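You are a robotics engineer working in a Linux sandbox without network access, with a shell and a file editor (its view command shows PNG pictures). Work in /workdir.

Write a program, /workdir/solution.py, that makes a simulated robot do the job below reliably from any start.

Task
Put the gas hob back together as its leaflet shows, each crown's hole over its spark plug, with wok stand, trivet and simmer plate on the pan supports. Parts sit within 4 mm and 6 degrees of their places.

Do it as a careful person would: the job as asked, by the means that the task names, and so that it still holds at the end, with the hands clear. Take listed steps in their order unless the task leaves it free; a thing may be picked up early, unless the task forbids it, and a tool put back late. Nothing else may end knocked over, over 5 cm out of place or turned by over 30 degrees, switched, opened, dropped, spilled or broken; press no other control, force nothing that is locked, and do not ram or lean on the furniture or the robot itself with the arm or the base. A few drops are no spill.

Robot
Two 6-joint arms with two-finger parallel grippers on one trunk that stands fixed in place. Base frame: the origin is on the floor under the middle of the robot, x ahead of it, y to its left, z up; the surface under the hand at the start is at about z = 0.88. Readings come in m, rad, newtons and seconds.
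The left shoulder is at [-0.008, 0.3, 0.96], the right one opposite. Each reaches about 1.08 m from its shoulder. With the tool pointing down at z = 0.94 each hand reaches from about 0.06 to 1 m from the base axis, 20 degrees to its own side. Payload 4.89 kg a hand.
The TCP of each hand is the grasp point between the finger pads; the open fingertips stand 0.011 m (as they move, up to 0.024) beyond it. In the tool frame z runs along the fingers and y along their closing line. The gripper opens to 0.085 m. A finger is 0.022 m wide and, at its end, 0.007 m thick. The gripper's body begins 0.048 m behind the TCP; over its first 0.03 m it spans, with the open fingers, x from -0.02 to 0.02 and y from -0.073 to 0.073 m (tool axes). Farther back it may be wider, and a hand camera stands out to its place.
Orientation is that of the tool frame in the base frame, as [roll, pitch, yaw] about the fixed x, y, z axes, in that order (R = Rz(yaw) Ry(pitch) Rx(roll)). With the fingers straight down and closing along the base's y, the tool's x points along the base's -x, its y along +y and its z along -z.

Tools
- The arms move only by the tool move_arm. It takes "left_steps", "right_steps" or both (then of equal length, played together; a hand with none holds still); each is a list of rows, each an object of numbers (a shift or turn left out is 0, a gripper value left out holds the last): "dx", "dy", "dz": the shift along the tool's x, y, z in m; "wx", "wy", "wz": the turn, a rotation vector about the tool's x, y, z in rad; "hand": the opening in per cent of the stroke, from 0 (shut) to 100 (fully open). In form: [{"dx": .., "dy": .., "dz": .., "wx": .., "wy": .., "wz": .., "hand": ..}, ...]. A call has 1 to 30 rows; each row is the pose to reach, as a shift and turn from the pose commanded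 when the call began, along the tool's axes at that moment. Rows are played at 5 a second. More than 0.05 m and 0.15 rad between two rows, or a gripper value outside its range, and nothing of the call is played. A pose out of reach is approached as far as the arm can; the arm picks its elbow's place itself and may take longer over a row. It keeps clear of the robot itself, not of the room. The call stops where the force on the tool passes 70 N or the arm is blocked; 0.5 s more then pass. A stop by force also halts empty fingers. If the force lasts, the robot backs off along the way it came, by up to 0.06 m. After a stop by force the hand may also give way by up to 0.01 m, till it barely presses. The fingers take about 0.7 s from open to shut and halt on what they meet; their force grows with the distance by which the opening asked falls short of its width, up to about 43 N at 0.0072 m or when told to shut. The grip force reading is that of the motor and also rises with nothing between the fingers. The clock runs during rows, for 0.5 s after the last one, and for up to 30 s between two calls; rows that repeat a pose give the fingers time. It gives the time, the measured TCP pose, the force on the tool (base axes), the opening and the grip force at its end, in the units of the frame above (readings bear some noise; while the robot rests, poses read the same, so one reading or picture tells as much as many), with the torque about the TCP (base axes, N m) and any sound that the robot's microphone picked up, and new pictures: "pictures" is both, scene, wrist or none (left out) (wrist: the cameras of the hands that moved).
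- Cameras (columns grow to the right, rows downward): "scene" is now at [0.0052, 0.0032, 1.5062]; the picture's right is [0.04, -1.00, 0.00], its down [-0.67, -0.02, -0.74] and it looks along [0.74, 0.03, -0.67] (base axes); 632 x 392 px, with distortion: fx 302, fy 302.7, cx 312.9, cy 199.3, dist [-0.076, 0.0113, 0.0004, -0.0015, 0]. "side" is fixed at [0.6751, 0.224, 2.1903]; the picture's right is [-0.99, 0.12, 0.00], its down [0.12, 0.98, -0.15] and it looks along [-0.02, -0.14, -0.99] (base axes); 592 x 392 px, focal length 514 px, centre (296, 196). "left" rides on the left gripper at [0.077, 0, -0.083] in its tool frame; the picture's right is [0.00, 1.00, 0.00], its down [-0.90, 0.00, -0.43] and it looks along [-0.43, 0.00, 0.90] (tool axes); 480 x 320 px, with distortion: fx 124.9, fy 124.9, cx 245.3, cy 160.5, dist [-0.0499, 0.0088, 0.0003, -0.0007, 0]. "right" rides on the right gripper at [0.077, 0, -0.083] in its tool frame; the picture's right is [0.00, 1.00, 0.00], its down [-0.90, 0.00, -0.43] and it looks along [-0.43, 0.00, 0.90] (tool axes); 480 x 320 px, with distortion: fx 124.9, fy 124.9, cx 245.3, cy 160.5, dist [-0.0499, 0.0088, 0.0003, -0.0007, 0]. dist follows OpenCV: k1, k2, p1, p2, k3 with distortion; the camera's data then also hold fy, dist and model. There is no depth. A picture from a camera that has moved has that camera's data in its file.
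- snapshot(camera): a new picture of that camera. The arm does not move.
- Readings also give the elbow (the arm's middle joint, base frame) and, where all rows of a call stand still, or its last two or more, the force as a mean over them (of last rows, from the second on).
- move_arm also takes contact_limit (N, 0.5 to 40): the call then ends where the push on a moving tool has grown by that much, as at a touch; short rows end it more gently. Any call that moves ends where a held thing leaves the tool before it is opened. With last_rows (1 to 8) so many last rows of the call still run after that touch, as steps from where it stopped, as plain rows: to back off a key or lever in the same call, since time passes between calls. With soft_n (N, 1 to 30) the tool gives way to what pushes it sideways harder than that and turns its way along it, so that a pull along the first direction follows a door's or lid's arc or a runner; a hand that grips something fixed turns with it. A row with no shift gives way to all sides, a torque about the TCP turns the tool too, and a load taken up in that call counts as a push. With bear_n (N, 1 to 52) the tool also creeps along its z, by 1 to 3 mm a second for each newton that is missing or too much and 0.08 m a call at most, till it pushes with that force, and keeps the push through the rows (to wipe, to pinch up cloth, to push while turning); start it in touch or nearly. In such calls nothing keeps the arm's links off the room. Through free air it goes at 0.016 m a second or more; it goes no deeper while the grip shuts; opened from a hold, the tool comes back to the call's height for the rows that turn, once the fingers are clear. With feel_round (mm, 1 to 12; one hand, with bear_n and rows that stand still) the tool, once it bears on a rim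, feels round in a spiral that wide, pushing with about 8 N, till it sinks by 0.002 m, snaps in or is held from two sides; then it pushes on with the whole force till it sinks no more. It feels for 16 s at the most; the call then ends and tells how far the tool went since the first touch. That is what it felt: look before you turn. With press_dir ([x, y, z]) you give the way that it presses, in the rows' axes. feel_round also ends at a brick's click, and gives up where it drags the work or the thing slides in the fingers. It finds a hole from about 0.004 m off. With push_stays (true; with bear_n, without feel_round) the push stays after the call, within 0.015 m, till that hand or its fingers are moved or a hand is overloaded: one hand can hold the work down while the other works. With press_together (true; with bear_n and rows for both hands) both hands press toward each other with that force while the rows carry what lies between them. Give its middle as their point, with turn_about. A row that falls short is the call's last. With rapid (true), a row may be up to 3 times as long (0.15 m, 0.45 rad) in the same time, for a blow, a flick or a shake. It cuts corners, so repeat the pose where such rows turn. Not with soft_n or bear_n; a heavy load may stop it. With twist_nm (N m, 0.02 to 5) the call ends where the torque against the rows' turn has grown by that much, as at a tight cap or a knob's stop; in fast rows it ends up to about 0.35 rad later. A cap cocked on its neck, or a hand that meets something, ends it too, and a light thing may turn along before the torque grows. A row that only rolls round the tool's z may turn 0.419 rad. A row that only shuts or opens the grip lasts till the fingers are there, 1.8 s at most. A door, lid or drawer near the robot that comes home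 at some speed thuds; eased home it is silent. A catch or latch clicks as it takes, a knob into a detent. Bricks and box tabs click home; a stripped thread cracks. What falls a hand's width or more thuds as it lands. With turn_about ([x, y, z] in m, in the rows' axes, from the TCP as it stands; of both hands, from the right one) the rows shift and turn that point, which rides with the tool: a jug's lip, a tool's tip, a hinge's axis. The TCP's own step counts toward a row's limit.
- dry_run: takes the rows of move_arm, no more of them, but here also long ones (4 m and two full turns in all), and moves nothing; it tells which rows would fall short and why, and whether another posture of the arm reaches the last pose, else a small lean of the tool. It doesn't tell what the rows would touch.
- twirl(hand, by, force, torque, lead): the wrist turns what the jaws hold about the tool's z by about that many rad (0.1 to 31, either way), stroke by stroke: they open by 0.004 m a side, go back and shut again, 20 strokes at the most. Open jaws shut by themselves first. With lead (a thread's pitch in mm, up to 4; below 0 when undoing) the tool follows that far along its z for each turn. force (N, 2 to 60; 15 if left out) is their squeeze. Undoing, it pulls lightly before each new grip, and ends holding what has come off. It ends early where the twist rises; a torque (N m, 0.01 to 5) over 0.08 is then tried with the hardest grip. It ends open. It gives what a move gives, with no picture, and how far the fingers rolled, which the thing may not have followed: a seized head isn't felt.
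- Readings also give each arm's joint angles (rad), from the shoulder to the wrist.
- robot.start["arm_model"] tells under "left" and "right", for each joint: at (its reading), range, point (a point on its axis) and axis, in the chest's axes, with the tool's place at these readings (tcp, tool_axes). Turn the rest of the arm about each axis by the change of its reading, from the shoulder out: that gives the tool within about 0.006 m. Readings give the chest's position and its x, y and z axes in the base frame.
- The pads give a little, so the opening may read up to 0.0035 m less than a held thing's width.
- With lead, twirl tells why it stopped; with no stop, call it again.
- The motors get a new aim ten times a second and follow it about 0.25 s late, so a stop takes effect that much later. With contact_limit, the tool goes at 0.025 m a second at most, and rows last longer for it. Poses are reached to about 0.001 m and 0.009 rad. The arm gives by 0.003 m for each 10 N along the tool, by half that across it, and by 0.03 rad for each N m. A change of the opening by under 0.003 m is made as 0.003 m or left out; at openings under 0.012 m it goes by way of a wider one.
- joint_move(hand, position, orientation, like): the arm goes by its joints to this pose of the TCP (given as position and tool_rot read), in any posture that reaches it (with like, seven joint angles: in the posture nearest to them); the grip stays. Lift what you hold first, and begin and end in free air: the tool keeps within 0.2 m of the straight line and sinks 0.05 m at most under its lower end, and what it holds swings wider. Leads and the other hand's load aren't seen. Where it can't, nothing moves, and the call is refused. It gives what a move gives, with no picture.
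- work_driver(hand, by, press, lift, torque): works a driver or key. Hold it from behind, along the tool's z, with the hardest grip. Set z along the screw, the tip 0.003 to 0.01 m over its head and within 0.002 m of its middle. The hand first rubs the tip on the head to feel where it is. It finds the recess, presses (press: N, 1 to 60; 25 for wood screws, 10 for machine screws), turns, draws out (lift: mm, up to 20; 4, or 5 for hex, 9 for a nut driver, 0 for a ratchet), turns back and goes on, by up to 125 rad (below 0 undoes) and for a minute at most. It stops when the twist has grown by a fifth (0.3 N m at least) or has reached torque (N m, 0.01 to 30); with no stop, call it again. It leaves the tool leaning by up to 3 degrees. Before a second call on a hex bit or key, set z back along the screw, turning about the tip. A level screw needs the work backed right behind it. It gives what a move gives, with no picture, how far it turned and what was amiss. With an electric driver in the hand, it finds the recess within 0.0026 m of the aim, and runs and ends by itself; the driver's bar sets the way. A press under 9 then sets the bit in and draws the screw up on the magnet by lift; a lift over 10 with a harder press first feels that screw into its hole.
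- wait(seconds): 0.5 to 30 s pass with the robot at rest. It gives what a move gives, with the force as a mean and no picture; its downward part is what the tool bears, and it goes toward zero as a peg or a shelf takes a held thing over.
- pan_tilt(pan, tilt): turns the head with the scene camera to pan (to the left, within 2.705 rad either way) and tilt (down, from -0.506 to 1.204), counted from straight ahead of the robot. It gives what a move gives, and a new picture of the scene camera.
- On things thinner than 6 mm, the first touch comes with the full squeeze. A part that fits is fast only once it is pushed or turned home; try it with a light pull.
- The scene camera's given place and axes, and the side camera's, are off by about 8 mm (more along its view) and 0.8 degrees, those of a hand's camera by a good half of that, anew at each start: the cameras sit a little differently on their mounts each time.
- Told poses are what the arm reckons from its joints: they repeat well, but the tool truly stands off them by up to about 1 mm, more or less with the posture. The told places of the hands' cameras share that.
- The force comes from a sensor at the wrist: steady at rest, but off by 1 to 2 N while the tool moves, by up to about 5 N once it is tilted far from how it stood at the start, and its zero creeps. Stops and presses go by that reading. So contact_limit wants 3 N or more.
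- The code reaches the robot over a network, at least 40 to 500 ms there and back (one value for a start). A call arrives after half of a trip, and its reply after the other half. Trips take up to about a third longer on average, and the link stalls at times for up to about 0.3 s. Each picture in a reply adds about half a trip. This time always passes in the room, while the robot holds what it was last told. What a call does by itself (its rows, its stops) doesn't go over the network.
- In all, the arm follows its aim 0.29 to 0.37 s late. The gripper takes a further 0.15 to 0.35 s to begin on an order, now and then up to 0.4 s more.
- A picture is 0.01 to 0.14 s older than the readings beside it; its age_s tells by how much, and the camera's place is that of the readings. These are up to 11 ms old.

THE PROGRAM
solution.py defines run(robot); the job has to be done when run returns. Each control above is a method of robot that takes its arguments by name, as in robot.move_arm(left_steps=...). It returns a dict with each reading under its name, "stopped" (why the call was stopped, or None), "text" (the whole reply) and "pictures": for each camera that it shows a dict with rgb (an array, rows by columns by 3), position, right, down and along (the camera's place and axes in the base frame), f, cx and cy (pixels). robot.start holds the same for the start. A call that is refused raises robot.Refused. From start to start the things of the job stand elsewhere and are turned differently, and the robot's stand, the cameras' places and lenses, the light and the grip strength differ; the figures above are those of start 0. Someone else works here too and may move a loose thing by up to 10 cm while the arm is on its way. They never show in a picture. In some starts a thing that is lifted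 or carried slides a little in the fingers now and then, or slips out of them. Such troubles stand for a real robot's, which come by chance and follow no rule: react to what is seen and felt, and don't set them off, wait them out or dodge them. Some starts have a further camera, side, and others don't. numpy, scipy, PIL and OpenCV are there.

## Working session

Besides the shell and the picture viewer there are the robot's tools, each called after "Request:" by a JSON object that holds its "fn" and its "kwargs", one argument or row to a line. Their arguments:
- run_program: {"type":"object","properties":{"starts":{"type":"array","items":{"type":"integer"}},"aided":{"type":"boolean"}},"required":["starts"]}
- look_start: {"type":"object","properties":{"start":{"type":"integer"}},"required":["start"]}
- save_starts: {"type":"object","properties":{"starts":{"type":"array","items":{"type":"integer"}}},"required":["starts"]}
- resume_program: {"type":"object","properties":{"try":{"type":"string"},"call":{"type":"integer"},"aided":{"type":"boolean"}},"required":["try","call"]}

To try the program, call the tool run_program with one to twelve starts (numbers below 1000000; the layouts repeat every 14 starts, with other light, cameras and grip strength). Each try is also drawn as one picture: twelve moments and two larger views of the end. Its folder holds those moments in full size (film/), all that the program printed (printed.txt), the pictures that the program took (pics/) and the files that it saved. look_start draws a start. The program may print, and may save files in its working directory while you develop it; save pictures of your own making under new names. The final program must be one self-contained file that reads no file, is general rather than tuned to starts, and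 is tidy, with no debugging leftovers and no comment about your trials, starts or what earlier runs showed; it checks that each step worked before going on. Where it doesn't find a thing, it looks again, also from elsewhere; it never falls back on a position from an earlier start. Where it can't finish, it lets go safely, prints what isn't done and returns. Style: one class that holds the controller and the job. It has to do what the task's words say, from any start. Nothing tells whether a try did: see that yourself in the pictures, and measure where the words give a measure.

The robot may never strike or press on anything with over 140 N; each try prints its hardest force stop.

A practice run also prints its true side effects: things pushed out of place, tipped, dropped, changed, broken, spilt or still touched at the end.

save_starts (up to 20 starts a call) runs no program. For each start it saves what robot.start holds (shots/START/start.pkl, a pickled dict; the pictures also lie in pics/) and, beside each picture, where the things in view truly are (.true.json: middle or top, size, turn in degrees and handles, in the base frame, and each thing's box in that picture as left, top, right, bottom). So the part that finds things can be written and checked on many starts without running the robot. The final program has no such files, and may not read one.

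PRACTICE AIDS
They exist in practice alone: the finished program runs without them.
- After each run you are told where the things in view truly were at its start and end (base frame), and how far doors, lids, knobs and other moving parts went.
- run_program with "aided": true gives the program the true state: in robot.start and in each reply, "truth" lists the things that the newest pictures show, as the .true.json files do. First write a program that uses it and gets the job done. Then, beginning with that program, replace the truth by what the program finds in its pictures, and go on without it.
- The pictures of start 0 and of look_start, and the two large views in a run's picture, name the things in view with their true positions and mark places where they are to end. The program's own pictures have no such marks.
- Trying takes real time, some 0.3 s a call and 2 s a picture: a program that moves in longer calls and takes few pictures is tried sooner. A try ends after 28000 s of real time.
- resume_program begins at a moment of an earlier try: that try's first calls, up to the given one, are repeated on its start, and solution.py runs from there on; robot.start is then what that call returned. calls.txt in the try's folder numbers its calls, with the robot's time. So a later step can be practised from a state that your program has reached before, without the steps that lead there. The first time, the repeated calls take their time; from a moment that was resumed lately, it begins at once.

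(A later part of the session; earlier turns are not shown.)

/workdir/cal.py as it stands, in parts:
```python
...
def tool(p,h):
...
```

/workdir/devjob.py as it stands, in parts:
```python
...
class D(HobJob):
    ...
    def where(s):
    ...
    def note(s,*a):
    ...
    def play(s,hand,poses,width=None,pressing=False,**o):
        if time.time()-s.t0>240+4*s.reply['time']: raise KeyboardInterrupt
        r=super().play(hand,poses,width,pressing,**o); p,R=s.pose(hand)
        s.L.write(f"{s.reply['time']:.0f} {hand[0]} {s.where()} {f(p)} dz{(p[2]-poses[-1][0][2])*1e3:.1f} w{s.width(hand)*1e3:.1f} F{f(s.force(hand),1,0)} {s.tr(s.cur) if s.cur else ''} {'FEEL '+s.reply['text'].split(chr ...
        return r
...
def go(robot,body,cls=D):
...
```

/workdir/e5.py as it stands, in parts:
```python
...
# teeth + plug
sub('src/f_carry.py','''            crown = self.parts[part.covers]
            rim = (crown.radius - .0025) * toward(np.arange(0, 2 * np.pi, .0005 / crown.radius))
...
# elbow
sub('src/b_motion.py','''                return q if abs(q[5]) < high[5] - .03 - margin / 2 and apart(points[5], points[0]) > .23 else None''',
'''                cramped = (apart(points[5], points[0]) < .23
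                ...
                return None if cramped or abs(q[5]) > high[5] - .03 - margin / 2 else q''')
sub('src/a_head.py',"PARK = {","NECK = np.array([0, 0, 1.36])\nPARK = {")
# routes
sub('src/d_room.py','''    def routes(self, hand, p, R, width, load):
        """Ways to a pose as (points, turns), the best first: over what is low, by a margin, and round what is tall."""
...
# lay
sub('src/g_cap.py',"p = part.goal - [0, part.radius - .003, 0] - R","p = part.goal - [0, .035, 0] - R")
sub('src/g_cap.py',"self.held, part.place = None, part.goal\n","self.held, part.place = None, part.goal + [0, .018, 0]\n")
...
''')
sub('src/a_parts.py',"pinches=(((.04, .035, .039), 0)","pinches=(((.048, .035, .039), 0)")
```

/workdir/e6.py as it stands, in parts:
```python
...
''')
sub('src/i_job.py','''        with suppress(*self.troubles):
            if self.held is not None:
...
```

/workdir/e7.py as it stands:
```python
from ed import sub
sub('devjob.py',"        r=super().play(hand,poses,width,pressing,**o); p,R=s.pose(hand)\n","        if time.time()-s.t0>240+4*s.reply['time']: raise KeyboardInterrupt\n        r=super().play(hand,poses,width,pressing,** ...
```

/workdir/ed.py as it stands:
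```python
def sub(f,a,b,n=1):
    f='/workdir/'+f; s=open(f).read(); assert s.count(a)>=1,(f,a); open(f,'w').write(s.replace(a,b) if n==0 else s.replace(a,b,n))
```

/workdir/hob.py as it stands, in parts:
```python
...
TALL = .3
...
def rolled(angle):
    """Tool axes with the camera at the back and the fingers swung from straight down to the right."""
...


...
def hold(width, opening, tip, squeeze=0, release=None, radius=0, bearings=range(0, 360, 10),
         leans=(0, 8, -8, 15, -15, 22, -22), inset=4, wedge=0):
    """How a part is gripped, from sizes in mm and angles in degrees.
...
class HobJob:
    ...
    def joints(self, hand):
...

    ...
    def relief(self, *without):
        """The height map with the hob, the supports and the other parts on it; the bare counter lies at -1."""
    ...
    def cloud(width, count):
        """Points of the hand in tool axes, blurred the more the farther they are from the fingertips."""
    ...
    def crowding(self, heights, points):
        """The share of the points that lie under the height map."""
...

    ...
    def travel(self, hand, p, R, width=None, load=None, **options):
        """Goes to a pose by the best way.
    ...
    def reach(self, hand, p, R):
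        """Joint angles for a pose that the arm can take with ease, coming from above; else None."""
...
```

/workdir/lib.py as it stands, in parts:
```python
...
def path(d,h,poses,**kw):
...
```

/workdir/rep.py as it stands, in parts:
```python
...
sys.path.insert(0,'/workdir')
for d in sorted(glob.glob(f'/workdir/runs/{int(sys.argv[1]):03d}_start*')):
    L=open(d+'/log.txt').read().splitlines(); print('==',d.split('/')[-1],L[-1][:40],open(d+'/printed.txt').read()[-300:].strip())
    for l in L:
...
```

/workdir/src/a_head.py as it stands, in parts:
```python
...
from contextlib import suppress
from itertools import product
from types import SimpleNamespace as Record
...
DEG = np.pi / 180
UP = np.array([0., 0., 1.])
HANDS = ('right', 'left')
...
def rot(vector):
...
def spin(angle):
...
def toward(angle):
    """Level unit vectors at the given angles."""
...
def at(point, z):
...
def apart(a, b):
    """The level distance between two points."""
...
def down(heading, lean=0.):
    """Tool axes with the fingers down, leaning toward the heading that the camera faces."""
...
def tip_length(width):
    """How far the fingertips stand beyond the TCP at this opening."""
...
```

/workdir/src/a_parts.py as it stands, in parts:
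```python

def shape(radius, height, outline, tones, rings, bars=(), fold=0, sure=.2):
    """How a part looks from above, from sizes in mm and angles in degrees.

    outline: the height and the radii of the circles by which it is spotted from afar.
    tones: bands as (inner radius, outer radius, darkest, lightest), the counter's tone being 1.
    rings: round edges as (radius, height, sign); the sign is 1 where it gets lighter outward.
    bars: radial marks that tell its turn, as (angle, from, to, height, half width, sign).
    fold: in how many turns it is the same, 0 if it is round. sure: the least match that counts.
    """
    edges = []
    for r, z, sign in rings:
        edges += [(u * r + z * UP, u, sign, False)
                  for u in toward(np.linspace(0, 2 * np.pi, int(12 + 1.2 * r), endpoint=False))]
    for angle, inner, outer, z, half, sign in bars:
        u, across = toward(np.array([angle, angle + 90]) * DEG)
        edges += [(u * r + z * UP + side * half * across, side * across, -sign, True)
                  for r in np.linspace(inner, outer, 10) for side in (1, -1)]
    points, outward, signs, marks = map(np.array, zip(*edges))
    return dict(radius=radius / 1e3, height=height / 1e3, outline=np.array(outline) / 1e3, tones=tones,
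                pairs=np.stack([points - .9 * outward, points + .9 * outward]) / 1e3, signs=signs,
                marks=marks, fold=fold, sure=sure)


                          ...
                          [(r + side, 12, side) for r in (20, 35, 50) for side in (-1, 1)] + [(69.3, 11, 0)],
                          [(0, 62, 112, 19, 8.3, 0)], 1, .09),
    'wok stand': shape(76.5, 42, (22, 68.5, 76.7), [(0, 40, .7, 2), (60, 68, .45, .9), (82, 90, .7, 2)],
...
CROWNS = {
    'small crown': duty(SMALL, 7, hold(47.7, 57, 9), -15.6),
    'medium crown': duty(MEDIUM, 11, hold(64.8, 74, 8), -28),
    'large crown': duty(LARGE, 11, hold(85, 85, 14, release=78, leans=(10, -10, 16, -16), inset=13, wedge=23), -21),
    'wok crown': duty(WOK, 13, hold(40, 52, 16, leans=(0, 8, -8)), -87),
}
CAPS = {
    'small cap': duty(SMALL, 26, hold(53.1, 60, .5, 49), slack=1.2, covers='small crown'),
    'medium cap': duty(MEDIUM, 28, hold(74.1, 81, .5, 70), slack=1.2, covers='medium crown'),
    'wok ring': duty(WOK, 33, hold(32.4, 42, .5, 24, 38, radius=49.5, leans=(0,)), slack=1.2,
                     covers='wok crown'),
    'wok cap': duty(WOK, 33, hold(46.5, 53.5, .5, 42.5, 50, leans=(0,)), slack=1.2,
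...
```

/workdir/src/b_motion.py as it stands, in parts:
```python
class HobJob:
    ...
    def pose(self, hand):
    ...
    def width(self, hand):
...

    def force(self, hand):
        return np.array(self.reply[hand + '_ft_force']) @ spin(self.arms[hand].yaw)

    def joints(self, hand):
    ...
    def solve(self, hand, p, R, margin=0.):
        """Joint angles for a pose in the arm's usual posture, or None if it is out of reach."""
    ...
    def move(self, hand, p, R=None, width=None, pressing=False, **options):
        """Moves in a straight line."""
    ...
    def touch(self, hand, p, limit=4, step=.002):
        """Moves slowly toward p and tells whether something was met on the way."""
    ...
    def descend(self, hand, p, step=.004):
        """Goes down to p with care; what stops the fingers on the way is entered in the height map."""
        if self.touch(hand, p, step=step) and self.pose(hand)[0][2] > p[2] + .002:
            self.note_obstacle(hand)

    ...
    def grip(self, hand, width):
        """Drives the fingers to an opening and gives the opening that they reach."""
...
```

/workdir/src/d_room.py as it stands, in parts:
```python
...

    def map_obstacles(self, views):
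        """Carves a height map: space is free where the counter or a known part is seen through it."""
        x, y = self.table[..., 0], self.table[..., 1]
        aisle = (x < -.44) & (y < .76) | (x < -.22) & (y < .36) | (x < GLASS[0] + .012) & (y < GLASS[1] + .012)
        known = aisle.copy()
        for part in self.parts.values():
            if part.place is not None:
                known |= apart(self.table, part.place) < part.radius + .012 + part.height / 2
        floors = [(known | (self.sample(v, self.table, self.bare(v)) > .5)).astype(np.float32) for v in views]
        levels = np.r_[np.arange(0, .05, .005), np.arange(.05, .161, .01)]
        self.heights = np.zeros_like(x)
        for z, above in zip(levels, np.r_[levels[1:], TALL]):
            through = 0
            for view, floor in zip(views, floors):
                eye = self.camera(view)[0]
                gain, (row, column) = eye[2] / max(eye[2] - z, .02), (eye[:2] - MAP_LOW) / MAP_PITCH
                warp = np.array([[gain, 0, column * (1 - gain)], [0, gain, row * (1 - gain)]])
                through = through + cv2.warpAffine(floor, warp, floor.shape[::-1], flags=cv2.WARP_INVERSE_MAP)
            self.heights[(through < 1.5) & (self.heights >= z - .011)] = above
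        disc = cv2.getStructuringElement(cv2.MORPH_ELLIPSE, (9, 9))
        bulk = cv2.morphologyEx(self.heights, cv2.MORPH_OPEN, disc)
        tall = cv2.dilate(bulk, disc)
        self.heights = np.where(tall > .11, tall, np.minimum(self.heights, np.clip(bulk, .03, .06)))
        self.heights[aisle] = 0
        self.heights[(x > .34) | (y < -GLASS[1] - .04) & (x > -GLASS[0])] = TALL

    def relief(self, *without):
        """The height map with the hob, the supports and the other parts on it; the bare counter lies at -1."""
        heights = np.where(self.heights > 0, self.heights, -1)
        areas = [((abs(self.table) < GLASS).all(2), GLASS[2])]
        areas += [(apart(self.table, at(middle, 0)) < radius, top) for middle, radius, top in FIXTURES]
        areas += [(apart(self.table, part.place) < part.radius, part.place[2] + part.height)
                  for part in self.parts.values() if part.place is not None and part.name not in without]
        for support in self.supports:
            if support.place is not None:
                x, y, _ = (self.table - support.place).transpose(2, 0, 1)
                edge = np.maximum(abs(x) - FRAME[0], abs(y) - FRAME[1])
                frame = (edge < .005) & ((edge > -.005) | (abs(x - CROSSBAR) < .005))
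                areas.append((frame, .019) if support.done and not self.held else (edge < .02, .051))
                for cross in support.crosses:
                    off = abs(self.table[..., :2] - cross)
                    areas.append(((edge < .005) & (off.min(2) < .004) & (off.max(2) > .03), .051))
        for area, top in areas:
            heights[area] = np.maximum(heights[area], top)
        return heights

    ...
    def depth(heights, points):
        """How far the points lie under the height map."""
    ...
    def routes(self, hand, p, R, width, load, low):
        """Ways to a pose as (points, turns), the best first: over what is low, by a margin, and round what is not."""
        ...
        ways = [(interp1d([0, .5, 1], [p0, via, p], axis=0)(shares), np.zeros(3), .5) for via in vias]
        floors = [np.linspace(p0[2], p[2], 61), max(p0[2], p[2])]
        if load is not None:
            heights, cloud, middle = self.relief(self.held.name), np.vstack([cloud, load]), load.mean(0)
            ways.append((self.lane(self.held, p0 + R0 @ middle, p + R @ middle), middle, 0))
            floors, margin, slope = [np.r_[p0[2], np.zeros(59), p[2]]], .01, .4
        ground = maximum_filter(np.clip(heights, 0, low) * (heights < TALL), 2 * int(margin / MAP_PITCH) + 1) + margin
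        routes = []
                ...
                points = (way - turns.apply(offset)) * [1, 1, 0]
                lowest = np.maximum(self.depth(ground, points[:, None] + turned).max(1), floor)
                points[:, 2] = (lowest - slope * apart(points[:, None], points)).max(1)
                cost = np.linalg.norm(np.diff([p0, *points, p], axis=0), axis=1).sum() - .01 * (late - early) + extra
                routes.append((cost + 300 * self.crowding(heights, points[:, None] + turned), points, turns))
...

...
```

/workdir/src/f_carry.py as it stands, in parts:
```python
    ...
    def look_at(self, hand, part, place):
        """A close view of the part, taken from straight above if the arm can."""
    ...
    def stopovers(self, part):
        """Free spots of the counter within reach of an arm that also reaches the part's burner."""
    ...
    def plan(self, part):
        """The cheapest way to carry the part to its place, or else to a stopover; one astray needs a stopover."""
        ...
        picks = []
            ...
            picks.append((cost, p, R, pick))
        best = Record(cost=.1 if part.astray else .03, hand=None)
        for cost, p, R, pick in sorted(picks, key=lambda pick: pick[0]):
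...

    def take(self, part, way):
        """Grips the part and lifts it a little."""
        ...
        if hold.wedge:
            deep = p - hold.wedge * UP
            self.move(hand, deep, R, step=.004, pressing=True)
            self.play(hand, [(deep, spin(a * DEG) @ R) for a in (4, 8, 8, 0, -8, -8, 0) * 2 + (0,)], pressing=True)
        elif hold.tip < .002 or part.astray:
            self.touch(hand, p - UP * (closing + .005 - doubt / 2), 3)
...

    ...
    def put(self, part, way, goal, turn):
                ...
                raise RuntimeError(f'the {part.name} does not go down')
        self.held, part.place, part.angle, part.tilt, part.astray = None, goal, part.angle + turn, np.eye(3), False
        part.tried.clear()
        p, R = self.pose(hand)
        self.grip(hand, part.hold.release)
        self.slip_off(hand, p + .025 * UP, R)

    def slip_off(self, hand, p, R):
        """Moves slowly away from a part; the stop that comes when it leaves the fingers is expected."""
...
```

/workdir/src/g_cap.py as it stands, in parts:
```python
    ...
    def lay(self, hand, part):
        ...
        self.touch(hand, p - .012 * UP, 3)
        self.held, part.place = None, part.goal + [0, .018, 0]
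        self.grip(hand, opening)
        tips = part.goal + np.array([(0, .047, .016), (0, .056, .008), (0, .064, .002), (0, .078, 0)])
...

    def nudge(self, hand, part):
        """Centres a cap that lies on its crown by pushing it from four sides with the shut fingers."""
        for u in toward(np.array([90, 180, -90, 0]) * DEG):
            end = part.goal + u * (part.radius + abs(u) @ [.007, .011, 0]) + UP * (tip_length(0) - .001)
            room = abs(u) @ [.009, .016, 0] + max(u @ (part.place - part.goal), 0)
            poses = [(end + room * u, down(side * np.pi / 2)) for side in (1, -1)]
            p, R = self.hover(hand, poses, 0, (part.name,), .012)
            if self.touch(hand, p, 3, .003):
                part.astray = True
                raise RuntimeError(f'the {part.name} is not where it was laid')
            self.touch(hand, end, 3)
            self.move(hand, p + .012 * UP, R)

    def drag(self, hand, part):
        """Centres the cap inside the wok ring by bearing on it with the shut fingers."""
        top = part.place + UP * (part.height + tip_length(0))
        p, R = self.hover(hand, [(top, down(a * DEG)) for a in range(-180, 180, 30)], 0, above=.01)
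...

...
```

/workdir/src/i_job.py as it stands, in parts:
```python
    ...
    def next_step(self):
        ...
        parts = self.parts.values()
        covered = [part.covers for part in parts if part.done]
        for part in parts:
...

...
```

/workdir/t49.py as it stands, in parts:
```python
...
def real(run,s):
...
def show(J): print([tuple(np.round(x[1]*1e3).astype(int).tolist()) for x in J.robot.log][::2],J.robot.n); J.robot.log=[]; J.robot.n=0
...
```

```bash
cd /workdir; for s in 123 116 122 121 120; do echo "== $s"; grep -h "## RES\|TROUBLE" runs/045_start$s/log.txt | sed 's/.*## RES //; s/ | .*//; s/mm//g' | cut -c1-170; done
```

```text
== 123
dy-1 8N 38 / 21N 24 / 49N 18 / 46N 15 w(86.8 86.8 86.8) roll:86.8 hard:86.8 lean:78.5
dy-1 8N 34 / 21N 22 / 47N 16 / 44N 19 w(87.1 87.1 87.1) hard:87.1 lean:78.5
dy-1 5N 54 / 18N 26 / 38N 36 / 38N 41 MISS
dy1 5N 3 / 13N -22 / 37N -30 / 33N -33 MISS
dy0 7N 30 / 20N 13 / 46N 13 / 42N 3 w(86.4 85.2 85.2) lean:79.6
dy0 6N 29 / 20N 8 / 45N 7 / 42N 6 w(85.9 84.8 84.8) cycle:83.5 roll:83.5 hard:83.5 lean:84.4 cycle:83.5 roll:83.3 hard:83.3 lean:76.0
dy-1 6N 40 / 20N 7 / 45N 5 / 44N -1 w(86.4 85.9 85.9) roll:84.8 hard:58.0
dy0 6N 32 / 20N 22 / 45N 12 / 44N 16 w(86.4 84.8 84.8) hard:60.4
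dy1 8N -5 / 21N -10 / 48N -0 / 45N 3 w(87.1 87.1 87.1) lean:75.6
dy-1 7N 14 / 23N 21 / 48N 11 / 47N 15 w(86.8 86.8 86.8) cycle:86.8 roll:86.8 hard:86.8 lean:78.8
dy0 8N 3 / 20N 8 / 46N 8 / 43N 7 w(87.1 87.1 87.1) roll:87.1 hard:87.1 lean:75.6
dy-1 5N 44 / 18N 22 / 40N 38 / 38N 44 MISS
dy-1 6N 63 / 18N 33 / 39N 43 / 38N 50 MISS
dy1 8N 17 / 21N 0 / 46N 9 / 44N 14 w(87.1 87.1 87.1) hard:87.1 lean:76.4
== 116
dy-1 6N 20 / 18N 23 / 38N 37 / 36N 40 MISS
dy-1 8N 20 / 21N 22 / 45N 18 / 42N 16 MISS
dy-1 8N 24 / 20N 23 / 40N 38 / 38N 42 MISS
dy1 8N -15 / 21N -14 / 47N 4 / 44N 14 w(75.9 79.2 79.2)
186 ## TROUBLE stopped in row 3 (left hand): the held thing left the tool; the coanded pose is now the measured one
222 ## TROUBLE stopped in row 3 (left hand): the held thing left the tool; the coanded pose is now the measured one
259 ## TROUBLE stopped in row 3 (left hand): the held thing left the tool; the coanded pose is now the measured one
dy0 8N -5 / 23N -8 / 48N -6 / 45N -5 w(85.1 76.6 76.6)
dy1 8N -19 / 22N -15 / 48N -16 / 47N -20 MISS
dy-1 7N 15 / 19N 16 / 36N 28 / 34N 33 MISS
dy0 10N -8 / 26N -9 / 53N -3 / 47N -4 w(77.5 76.6 76.6)
dy-1 9N 5 / 23N 12 / 45N 14 / 42N 18 MISS
dy-1 8N 15 / 21N 13 / 48N 12 / 44N 19 w(86.8 86.8 86.8) hard:86.8 lean:75.9
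dy1 8N -27 / 23N -19 / 50N -17 / 47N -19 w(85.1 85.1 85.1) lean:75.9
dy-1 8N 12 / 18N 16 / 39N 29 / 34N 38 MISS
dy0 9N -17 / 23N -9 / 50N -9 / 47N -2 w(86.5 75.9 75.9)
dy1 8N -9 / 23N -6 / 48N -7 / 45N -6 w(84.2 84.2 84.2) cycle:84.2 roll:83.5 hard:83.5 lean:78.5
dy0 8N -26 / 22N -18 / 49N -17 / 47N -18 w(85.1 85.1 85.1) roll:78.5
== 122
dy-1 4N 10 / 14N 36 / 38N 36 / 35N 39 MISS
dy-1 8N 12 / 19N 18 / 41N 19 / 34N 40 MISS
dy-1 7N 34 / 17N 42 / 42N 41 / 41N 44 MISS
dy1 9N -12 / 23N 4 / 48N 11 / 45N 16 w(79.6 79.6 79.6)
202 ## TROUBLE stopped in row 3 (left hand): the held thing left the tool; the coanded pose is now the measured one
242 ## TROUBLE stopped in row 3 (left hand): the held thing left the tool; the coanded pose is now the measured one
273 ## TROUBLE stopped in row 9 (left hand): the held thing left the tool; the coanded pose is now the measured one
dy0 12N 17 / 24N 14 / 51N 15 / 48N 6 MISS
332 ## TROUBLE stopped in row 9 (left hand): the held thing left the tool; the coanded pose is now the measured one
364 ## TROUBLE stopped in row 9 (left hand): the held thing left the tool; the coanded pose is now the measured one
403 ## TROUBLE stopped in row 3 (left hand): the held thing left the tool; the coanded pose is now the measured one
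dy-1 10N 36 / 24N 27 / 46N 23 / 41N 47 MISS
dy-1 4N 16 / 16N 34 / 39N 39 / 36N 40 MISS
dy1 9N 2 / 21N 6 / 48N 13 / 46N 16 w(75.7 79.6 79.6)
536 ## TROUBLE stopped in row 3 (left hand): the held thing left the tool; the coanded pose is now the measured one
dy0 10N 19 / 24N 5 / 51N 3 / 47N 15 w(86.3 86.3 86.3) cycle:78.5
dy1 10N -6 / 24N -14 / 52N -13 / 45N -14 MISS
dy0 8N -20 / 20N -6 / 47N -5 / 44N -11 w(75.7 78.8 78.8)
== 121
dy-1 7N 10 / 19N 18 / 44N 18 / 35N 42 w(87.6 87.6 87.6) lean:77.1
dy-1 9N 6 / 22N 17 / 45N 15 / 37N 16 w(87.6 87.6 87.6) cycle:87.6 roll:87.6 hard:87.6 lean:76.8
dy-1 6N 4 / 17N 13 / 38N 38 / 36N 31 MISS
dy1 9N -11 / 22N -4 / 48N 4 / 44N -19 w(77.1 79.5 79.5)
dy0 8N 5 / 22N 15 / 46N 19 / 46N 13 MISS
dy0 8N 8 / 20N 14 / 44N 17 / 37N 42 MISS
dy-1 8N 7 / 20N 18 / 47N 17 / 47N 15 w(76.8 75.9 75.9)
dy0 9N 5 / 22N 6 / 48N 13 / 45N 12 w(84.3 78.3 78.3)
dy1 5N -53 / 15N -21 / 34N -35 / 30N -51 MISS
344 ## TROUBLE stopped in row 3 (right hand): the held thing left the tool; the coanded pose is now the measured one
dy0 8N 9 / 22N 11 / 47N 16 / 46N 15 MISS
dy-1 7N -13 / 21N 4 / 47N 2 / 45N 4 w(83.7 83.1 83.1) roll:78.9
dy-1 10N 27 / 24N 20 / 49N 20 / 48N 18 w(86.4 86.4 86.4) hard:86.4 lean:78.3
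472 ## TROUBLE stopped in row 3 (right hand): the held thing left the tool; the coanded pose is now the measured one
502 ## TROUBLE stopped in row 3 (right hand): the held thing left the tool; the coanded pose is now the measured one
dy0 7N -30 / 21N -5 / 46N -2 / 44N -17 w(79.5 79.5 79.5)
dy1 7N -39 / 21N -3 / 45N 1 / 43N -4 w(75.9 79.2 79.2)
dy0 9N 18 / 23N 17 / 49N 13 / 48N 16 w(86.4 86.4 86.4) lean:78.9
626 ## TROUBLE stopped in row 3 (right hand): the held thing left the tool; the coanded pose is now the measured one
== 120
dy-1 4N 19 / 14N 17 / 33N 18 / 32N 45 MISS
dy-1 7N 31 / 18N 25 / 40N 22 / 37N 19 MISS
dy-1 8N 19 / 19N 21 / 40N 21 / 41N 19 w(84.5 84.0 84.0) hard:56.9
dy1 7N 0 / 16N -6 / 38N -12 / 36N -17 MISS
dy0 8N 22 / 21N 14 / 42N 9 / 40N 11 w(84.5 84.0 84.0) lean:78.0
dy0 8N -14 / 20N -7 / 42N -13 / 42N -13 w(79.7 78.7 78.7)
dy-1 5N 12 / 15N 12 / 33N 33 / 32N 35 MISS
289 ## TROUBLE stopped in row 3 (right hand): the held thing left the tool; the coanded pose is now the measured one
323 ## TROUBLE stopped in row 3 (right hand): the held thing left the tool; the coanded pose is now the measured one
dy-1 7N 15 / 18N 18 / 39N 17 / 38N 17 MISS
380 ## TROUBLE stopped in row 3 (right hand): the held thing left the tool; the coanded pose is now the measured one
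dy-1 8N 16 / 19N 14 / 41N -5 / 39N -3 w(87.1 86.4 86.4) cycle:78.5
dy-1 7N 23 / 18N 11 / 40N -1 / 39N -0 w(87.1 87.1 79.2)
dy1 6N -26 / 17N -18 / 39N -17 / 33N -45 MISS
dy-1 7N 20 / 19N 16 / 41N 7 / 38N 2 w(84.7 83.3 83.3) roll:78.5
```

```bash
cd /workdir && cat > e8.py <<'E'
from ed import sub
sub('src/b_motion.py','''    def force(self, hand):
        return np.array(self.reply[hand + '_ft_force']) @ spin(self.arms[hand].yaw)
''','''    def wrench(self, hand):
        """The force and the torque on the tool."""
        return np.array([self.reply[hand + '_ft_force'], self.reply[hand + '_ft_torque']]) @ spin(self.arms[hand].yaw)
''')
sub('devjob.py',"s.force(hand)","s.wrench(hand)[0]")
sub('src/f_carry.py','''            deep = p - hold.wedge * UP
            self.move(hand, deep, R, step=.004, pressing=True)
            self.play(hand, [(deep, spin(a * DEG) @ R) for a in (4, 8, 8, 0, -8, -8, 0) * 2 + (0,)], pressing=True)
''','''            p = self.wedge(hand, p, R, hold.wedge)
''')
sub('src/f_carry.py','''    def take(self, part, way):''','''    def wedge(self, hand, p, R, depth):
        """Shifts the open fingers till both bear alike on a part, works them down over it, and tells where."""
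        for _ in range(6):
            before = self.wrench(hand)
            self.move(hand, p - depth / 2 * UP, R, step=.006, pressing=True)
            force, torque = self.wrench(hand) - before
            lever = torque @ np.cross(R[:, 1], UP) / max(force[2], 10)
            self.note('lever', force[2], lever * 1e3)
            if abs(lever) < .009:
                break
            self.move(hand, p + .006 * UP, R, pressing=True)
            p = p + np.clip(.04 * lever, -.001, .001) * R[:, 1]
            self.move(hand, p + .006 * UP, R, pressing=True)
        self.move(hand, p - depth * UP, R, step=.004, pressing=True)
        self.play(hand, [(p - depth * UP, spin(a * DEG) @ R) for a in (4, 8, 8, 0, -8, -8, 0) * 2 + (0,)], pressing=True)
        return p

    def take(self, part, way):''')
sub('src/f_carry.py','''        self.held, part.place, part.angle, part.tilt, part.astray = None, goal, part.angle + turn, np.eye(3), False
        part.tried.clear()
        p, R = self.pose(hand)
        self.grip(hand, part.hold.release)
        self.slip_off(hand, p + .025 * UP, R)
''','''        self.held, part.place, part.angle, part.tilt = None, goal, part.angle + turn, np.eye(3)
        part.astray, part.shaken, part.tried = False, goal is part.goal, []
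        self.let_go(hand, part)

    def let_go(self, hand, part):
        """Leaves a part that has been set down; one that is wedged is rocked till it comes out."""
        (p, R), middle = self.pose(hand), part.place + part.hold.tip * UP
        self.grip(hand, part.hold.release)
        for _ in range(4):
            if part.hold.wedge and self.width(hand) > part.hold.release + .004:
                turns = [rot(R[:, 1] * a * DEG) for a in (6, 12, 12, 6, 0, -6, -12, -12, -6, 0, 0)]
                self.play(hand, [(middle + turn @ (p - middle) - .001 * UP, turn @ R) for turn in turns], pressing=True)
        self.slip_off(hand, p + .025 * UP, R)
''')
sub('src/g_cap.py',"self.held, part.place = None, part.goal + [0, .018, 0]\n","self.held, part.place, part.astray = None, part.goal + [0, .018, 0], True\n")
s=open('/workdir/src/g_cap.py').read(); a=s.index('    def nudge('); b=s.index('    def drag(')
s=s[:a]+'''    def nudge(self, hand, part):
        """Centres a cap that lies on its crown by pushing it from all sides, till no push ends early."""
        R, sides = down(0, 10 * DEG), list(toward(np.array([90, 180, -90, 0]) * DEG))
        for u in islice(sides, 8):
            end = part.goal + u * (part.radius + abs(u) @ [.0093, .0048, 0]) - tip_length(0) * R[:, 2]
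            start = end + u * (.012 + max(u @ (part.place - part.goal), 0))
            self.travel(hand, start + .012 * UP, R, 0)
            if self.touch(hand, start, 3, .003):
                raise RuntimeError(f'the {part.name} is not where it was seen')
            self.touch(hand, end)
            self.note('nudge', apart(self.pose(hand)[0], end) * 1e3)
            if apart(self.pose(hand)[0], end) > .0025:
                sides.append(u)
            self.move(hand, start + .012 * UP, R)

'''+s[b:]
open('/workdir/src/g_cap.py','w').write(s)
sub('src/a_head.py',"from itertools import product","from itertools import islice, product")
sub('src/i_job.py',"covered = [part.covers for part in parts if part.done]","covered = [part.covers for part in parts if part.place is not None and apart(part.place, part.goal) < .03]")
E
python e8.py && python build.py && cat > t56.py <<'E'
from t49 import *
for s,c,y in ((118,(-.3545,.5),150),(116,(-.3715,.482),132)):
    J=real(44,s); P=J.parts['simmer plate']; P.angle=(y+226)*DEG; P.place=at(np.array(c)-.0125*toward(P.angle)[:2],0)
    for k,Q in J.parts.items():
        if Q is not P: Q.place=Q.goal; Q.done=True
    for S in J.supports: S.place=S.goal; S.done=True
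    H=J.relief(P.name); cl=J.cloud(P.hold.opening,300)
    for cost,p,R in P.hold.poses:
        p,R=P.place+spin(P.angle)@p,spin(P.angle)@R
        print(s,p,J.crowding(H,p+cl@R.T),[(J.solve(h,p,R),J.reach(h,p,R) is not None) for h in HANDS])
    print(J.plan(P).hand, J.stopovers(P))
E
python t56.py; python rep2.py 44 116 1385 1440 | cut -c1-150; python rep2.py 44 115 930 953 all | cut -c1-150;  python rep2.py 44 122 1270 1287 all | cut -c1-150; python rep2.py 44 121 60 75 all | cut -c1-150
```

```text
118 [-0.2829  0.5205  0.0328] 0.03054427379540696 [(array([ 0.8558,  0.7038,  1.2023,  1.9063,  1.5709, -0.9945]), True), (array([ 0.1385, -0.0178,  2.2154,  2.1976,  1.5709,  1.9888]), True)]
118 [-0.2829  0.5205  0.0328] 0.030544273795406952 [(array([0.8558, 0.7038, 1.2023, 1.9063, 1.5709, 2.1471]), True), (array([ 0.1385, -0.0178,  2.2154,  2.1976,  1.5709, -1.1528]), True)]
None [array([0.005, 0.405, 0.   ]), array([-0.16,  0.42,  0.  ]), array([-0.115,  0.405,  0.   ])]
116 [-0.297   0.4794  0.0328] 0.0 [(array([ 0.8324,  0.6059,  1.3703,  1.9763,  1.5708, -0.7038]), True), (array([0.2423, 0.0015, 2.1974, 2.1991, 1.5708, 1.7785]), True)]
116 [-0.297   0.4794  0.0328] 0.0 [(array([0.8324, 0.6059, 1.3703, 1.9763, 1.5708, 2.4378]), True), (array([ 0.2423,  0.0015,  2.1974,  2.1991,  1.5708, -1.3631]), True)]
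right [array([0.005, 0.405, 0.   ]), array([-0.16,  0.42,  0.  ]), array([-0.115,  0.405,  0.   ])]
1392 check trivet 0.43 (1 -0) 90.22 | (-76 -163 53) y-90 t1
1392 CARRY simmer plate (-383 482 0) | (-371 482 10) y132 t0
1401 TROUBLE no arm can get at the simmer plate | (-371 482 10) y132 t0
1406 CARRY wok stand (-322 630 0) | (-323 631 21) y-84 t0
932 r align_support/pinch (41.6 124.9 34.2) dz0.1 w8.7 F(-2 0 1) (24.5 120.0 29.0) y-91 t0 
932 pinch (24.5 120.3 0.0) (-0.0 0.1 0.1) | (24.5 120.0 29.0) y-91 t0
934 r align_support/grip (41.6 124.9 34.2) dz0.1 w29.7 F(-1 1 -0) (24.5 120.0 29.0) y-91 t0 
935 r align_support/rise (41.4 124.9 99.8) dz-0.2 w29.7 F(-1 0 -1) (24.5 120.0 29.0) y-91 t0 
935 CARRY trivet (-293.5 389.5 0.0) | (-294.5 386.0 8.0) y-91 t0
943 r measure/look_at/travel (-254.9 322.7 63.3) dz-1.5 w85.2 F(-1 0 0) (-294.5 386.0 8.0) y-91 t0 
944 r measure/look_at/travel (-254.7 323.2 52.1) dz0.1 w85.2 F(-2 1 0) (-294.5 386.0 8.0) y-91 t0 
947 r approach/travel/rise (-254.4 323.3 65.0) dz-0.2 w85.2 F(-1 0 -1) (-294.5 386.0 8.0) y-91 t0 
950 r approach/travel (-287.3 432.3 58.4) dz-0.2 w24.3 F(-1 0 -0) (-294.5 386.0 8.0) y-91 t0 
950 take right cost 0.00 lean 0.00 seen (-294.0 386.5 0.0) 89.07 to (-77.0 -162.5 45.0) 0.93 | (-294.5 386.0 8.0) y-91 t0
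951 r take (-286.6 431.3 44.3) dz0.7 w24.3 F(-1 1 0) (-294.5 386.0 8.0) y-91 t0 
952 r take/descend/touch (-286.6 431.5 43.2) dz11.6 w24.3 F(-2 1 1) (-294.5 386.0 8.0) y-91 t0 TOUCH
952 TROUBLE something is in the way of the fingers | (-294.5 386.0 8.0) y-91 t0
953 r recover (-286.5 431.4 43.2) dz0.0 w31.2 F(-1 -0 -0) (-294.5 386.0 8.0) y-91 t0 
1274 r measure/look_at/travel (-224.1 323.5 64.2) dz-0.6 w85.3 F(1 0 -0) (-262.5 391.0 8.0) y-99 t0 
1276 r measure/look_at/travel (-223.8 323.6 52.1) dz0.1 w85.3 F(0 1 0) (-262.5 391.0 8.0) y-99 t0 
1279 r approach/travel/rise (-223.7 323.5 65.6) dz0.4 w85.3 F(-0 0 -1) (-262.5 391.0 8.0) y-99 t0 
1281 r approach/travel (-248.2 436.5 73.2) dz-1.0 w23.7 F(0 0 -0) (-262.5 391.0 8.0) y-99 t0 
1283 r approach/travel (-249.1 435.6 59.2) dz0.6 w23.7 F(1 0 -1) (-262.5 391.0 8.0) y-99 t0 
1283 take right cost 0.01 lean 0.00 seen (-262.0 391.4 0.0) 81.57 to (-77.0 -162.5 45.0) 8.43 | (-262.5 391.0 8.0) y-99 t0
1285 r take (-249.2 435.6 43.8) dz0.2 w23.7 F(0 0 0) (-262.5 391.0 8.0) y-99 t0 
1286 r take/descend/touch (-249.0 435.8 42.1) dz10.5 w23.7 F(-1 1 2) (-262.5 391.0 8.0) y-99 t0 TOUCH
1286 TROUBLE something is in the way of the fingers | (-262.5 391.0 8.0) y-99 t0
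63 r prepare/survey/travel (84.1 593.3 299.5) dz-0.4 w85.2 F(-1 -1 -0)  
69 r prepare/survey/travel (119.7 471.7 299.9) dz0.2 w85.2 F(-1 -1 0)  
74 r prepare/survey/travel (150.6 367.3 299.4) dz-0.5 w85.2 F(-0 -0 0)  
74 CARRY medium crown (190.5 488.0 0.0) | (191.4 488.7 9.0) y92 t0
74 TROUBLE no way leads the right arm there | (191.4 488.7 9.0) y92 t0
```

```bash
cd /workdir && cat > e9.py <<'E'
from ed import sub
sub('src/a_parts.py',"def shape(radius, height, outline, tones, rings, bars=(), fold=0, sure=.2):","def shape(radius, height, outline, tones, rings, bars=(), fold=0, sure=.2, handle=0):")
sub('src/a_parts.py',"""sure: the least match that counts.
""","""sure: the least match that counts.
    handle: how far out the middle of its handle lies, if it has one.
""")
sub('src/a_parts.py',"marks=marks, fold=fold, sure=sure)","marks=marks, fold=fold, sure=sure, handle=handle / 1e3)")
sub('src/a_parts.py',"[(0, 62, 112, 19, 8.3, 0)], 1, .09),","[(0, 62, 112, 19, 8.3, 0)], 1, .09, 87),")
sub('src/d_room.py','''                known |= apart(self.table, part.place) < part.radius + .012 + part.height / 2
''','''                known |= self.footprint(part, .012 + part.height / 2)
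''')
sub('src/d_room.py','''        areas += [(apart(self.table, part.place) < part.radius, part.place[2] + part.height)
''','''        areas += [(self.footprint(part), part.place[2] + part.height)
''')
sub('src/d_room.py','''    def map_obstacles(''','''    def footprint(self, part, margin=0.):
        area = apart(self.table, part.place) < part.radius + margin
        if part.handle:
            area |= apart(self.table, part.place + part.handle * toward(part.angle)) < .028 + margin
        return area

    def map_obstacles(''')
sub('src/f_carry.py',"best = Record(cost=.1 if part.astray else .03, hand=None)","best = Record(cost=(.1 if part.astray else .03) + .01 * part.failures, hand=None)")
sub('src/b_motion.py',"        if self.touch(hand, p, step=step) and self.pose(hand)[0][2] > p[2] + .002:","        if all(self.touch(hand, p, step=step) and self.pose(hand)[0][2] > p[2] + .002 for _ in range(2)):")
sub('src/d_room.py','''        floors = [np.linspace(p0[2], p[2], 61), max(p0[2], p[2])]
''','''        floors = [np.linspace(p0[2], p[2], 61), max(p0[2], p[2]), np.r_[p0[2], np.zeros(59), p[2]]]
''')
sub('src/d_room.py','''            floors, margin, slope = [np.r_[p0[2], np.zeros(59), p[2]]], .01, .4
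''','''            floors, margin, slope = floors[2:], .01, .4
        elif low == TALL:
            floors = floors[:2]
''')
E
python e9.py && python build.py && cat > t57.py <<'E'
from t49 import *
for s in (120,121,114,115):
    J=real(44,s); P=J.parts['large cap']; P.place=P.goal+[0,.018,0]
    for k,Q in J.parts.items():
        if k in CROWNS or k in CAPS: Q.place=Q.goal; Q.done=True
    J.note=lambda *a:0; J.move('right',np.array([.12,-.07,.12]),rolled(65*DEG)); J.robot.log=[]; J.nudge('right',P); print(s,J.robot.t); 
    if s==120: show(J)
J=real(44,121); J.move('right',np.array([.15,.367,.3]),down(-90*DEG)); J.robot.log=[]; P=J.parts['medium crown']; J.look_at('right',P,P.place); show(J)
E
python t57.py; cat > solution.py <<'E'
import sys,os; sys.path.insert(0,'/workdir')
from devjob import *
def run(robot): go(robot,lambda J:J.run())
E
cat > judge.py <<'E'
"judge.py RUN: errors at the end from the last truth in a dev log + troubles"
import sys,glob,re,pickle,numpy as np
sys.path.insert(0,'/workdir')
for d in sorted(glob.glob(f'/workdir/runs/{int(sys.argv[1]):03d}_start*')):
    L=open(d+'/log.txt').read().splitlines()
    T=[re.sub(r'; the commanded.*|(?<=\d)\.\d','',l.replace('## TROUBLE ','').replace(' | ',' '))[:110] for l in L if 'TROUBLE' in l]
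    print('==',d.split('start')[-1],L[-1].split()[0],open(d+'/printed.txt').read().strip()[-160:].replace('\n',' '))
    for t in T[:int(sys.argv[2]) if len(sys.argv)>2 else 6]: print('   ',t)
E
```

```text
120 44.40000000000001
[(120, -71, 120), (120, -72, 119), (120, -74, 118), (120, -75, 117), (119, -77, 116), (119, -78, 115), (119, -78, 64), (119, -78, 62), (119, -78, 57), (119, -78, 52), (119, -80, 52), (119, -83, 52), (119, -87, 52), (119, -91, 52), (119, -95, 52), (119, -98, 52), (119, -102, 52), (119, -106, 52), (119, -108, 52), (119, -78, 64), (119, -78, 83), (72, -134, 83), (49, -162, 82), (49, -162, 64), (49, -162, 59), (49, -162, 54), (49, -162, 52), (52, -162, 52), (55, -162, 52), (59, -162, 52), (61, -162, 52), (49, -162, 64), (49, -162, 82), (96, -207, 83), (119, -228, 78), (119, -228, 64), (119, -228, 59), (119, -228, 54), (119, -228, 52), (119, -225, 52), (119, -221, 52), (119, -218, 52), (119, -216, 52), (119, -228, 64), (119, -228, 78), (166, -184, 83), (190, -162, 83), (190, -162, 64), (190, -162, 59), (190, -162, 54), (190, -162, 52), (187, -162, 52), (183, -162, 52), (180, -162, 52), (178, -162, 52), (190, -162, 64)] 24
121 44.000000000000014
114 44.600000000000016
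115 44.80000000000001Traceback (most recent call last):
  File "/workdir/t57.py", line 8, in <module>
    J=real(44,121); J.move('right',np.array([.15,.367,.3]),down(-90*DEG)); J.robot.log=[]; P=J.parts['medium crown']; J.look_at('right',P,P.place); show(J)
                                                                                                                      ~~~~~~~~~^^^^^^^^^^^^^^^^^^^
  File "/workdir/hob.py", line 965, in look_at
    view = self.look_down(hand, eye + shift)
  File "/workdir/hob.py", line 817, in look_down
    self.travel(hand, *poses[k], STROKE, pictures='wrist')
    ~~~~~~~~~~~^^^^^^^^^^^^^^^^^^^^^^^^^^^^^^^^^^^^^^^^^^^
  File "/workdir/hob.py", line 769, in travel
    raise RuntimeError(f'no way leads the {hand} arm there')
RuntimeError: no way leads the right arm there
```

```bash
cd /workdir && cat > t58.py <<'E'
from t49 import *
J=real(44,121); J.move('right',np.array([.15,.367,.3]),down(-90*DEG)); P=J.parts['medium crown']
o=J.passable; n=[0]
def pa(hand,pts,t):
    r=o(hand,pts,t); n[0]+=1
    if n[0] in(1,300): print(J.joints(hand)); [print(np.round(p*1e3),np.round(R[:,2],2),J.solve(hand,p,R)) for p,R in zip(pts[::6],t[::6].as_matrix())]
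    return r
J.passable=pa
try: J.look_at('right',P,P.place)
except RuntimeError as e: print(e,n)
E
python t58.py
```

```text
[-0.3394  0.6092  0.6682  1.2778  1.5707  2.0169]
[150. 367. 300.] [ 0.  0. -1.] [-0.3394  0.6092  0.6682  1.2778  1.5707  2.0169]
[120. 404. 300.] [ 0.  0. -1.] [-0.2749  0.605   0.6751  1.2807  1.5707  1.3483]
[ 90. 440. 300.] [ 0.  0. -1.] [-0.2097  0.614   0.6595  1.2738  1.5707  0.6805]
[ 60. 477. 300.] [ 0.  0. -1.] [-0.1444  0.633   0.628   1.2612  1.5707  0.0128]
[ 30. 513. 300.] [ 0.  0. -1.] [-0.0794  0.6648  0.5742  1.2393  1.5707 -0.6553]
[  0. 550. 300.] [ 0.  0. -1.] [-0.0154  0.712   0.4927  1.205   1.5707 -1.3243]
[ 31. 551. 300.] [ 0.  0. -1.] [-0.0423  0.8222  0.2918  1.1143  1.5707 -1.3511]
[ 61. 552. 300.] [ 0.  0. -1.] None
[ 92. 553. 300.] [ 0.  0. -1.] None
[122. 554. 300.] [ 0.  0. -1.] None
[153. 555. 300.] [ 0.  0. -1.] None
[-0.3394  0.6092  0.6682  1.2778  1.5707  2.0169]
[150. 367. 300.] [ 0.  0. -1.] [-0.3394  0.6092  0.6682  1.2778  1.5707  2.0169]
[ 60. 344. 244.] [ 0.  0. -1.] [-0.3112  0.3347  1.2234  1.5585  1.5707  1.6786]
[-30. 320. 188.] [ 0.  0. -1.] [-0.2739  0.1429  1.6076  1.7509  1.5707  1.3494]
[-120.  297.  133.] [ 0.  0. -1.] [-0.2224 -0.014   1.9233  1.9096  1.5707  1.0343]
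[-210.  273.   77.] [ 0.  0. -1.] [-0.1482 -0.1445  2.1969  2.0527  1.5707  0.742 ]
[-300.  250.   36.] [ 0.  0. -1.] [-0.0357 -0.2685  2.4108  2.1426  1.5707  0.488 ]
[-209.  311.   82.] [ 0.  0. -1.] [-0.0761 -0.0666  2.1148  2.0485  1.5707  0.0811]
[-119.  372.  139.] [ 0.  0. -1.] [-0.1001  0.1237  1.7606  1.8846  1.5707 -0.3094]
[-28. 433. 186.] [ 0.  0. -1.] [-0.116   0.3444  1.3593  1.704   1.5707 -0.6918]
[ 62. 494. 207.] [ 0.  0. -1.] [-0.1273  0.6239  0.8842  1.5084  1.5707 -1.0696]
[153. 555. 187.] [ 0.  0. -1.] None
no way leads the right arm there [420]
```

```bash
cd /workdir && cat > e10.py <<'E'
from ed import sub
sub('src/d_room.py',"np.r_[p0[2], np.zeros(59), p[2]]]","np.maximum(p0[2] - shares / 2, p[2] - shares[::-1] / 2)]")
sub('src/d_room.py','''                lowest = np.maximum(self.depth(ground, points[:, None] + turned).max(1), floor)
                points[:, 2] = (lowest - slope * apart(points[:, None], points)).max(1)
''','''                lowest = self.depth(ground, points[:, None] + turned).max(1)
                points[:, 2] = np.maximum((lowest - slope * apart(points[:, None], points)).max(1), floor)
''')
E
python e10.py; python build.py; python t57.py | tail -1; python t56.py | grep -v "^11"
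```

```text
[(145, 373, 296), (134, 386, 287), (124, 399, 278), (113, 412, 270), (103, 425, 261), (92, 438, 252), (82, 450, 244), (71, 463, 235), (61, 476, 226), (50, 489, 217), (40, 502, 209), (29, 514, 200), (19, 527, 191), (8, 540, 183), (14, 550, 165), (85, 553, 140), (153, 555, 99), (153, 555, 75), (153, 555, 52)] 4
None [array([0.005, 0.405, 0.   ]), array([-0.16,  0.42,  0.  ]), array([-0.115,  0.405,  0.   ])]
right [array([0.005, 0.405, 0.   ]), array([-0.16,  0.42,  0.  ]), array([-0.115,  0.405,  0.   ])]
```

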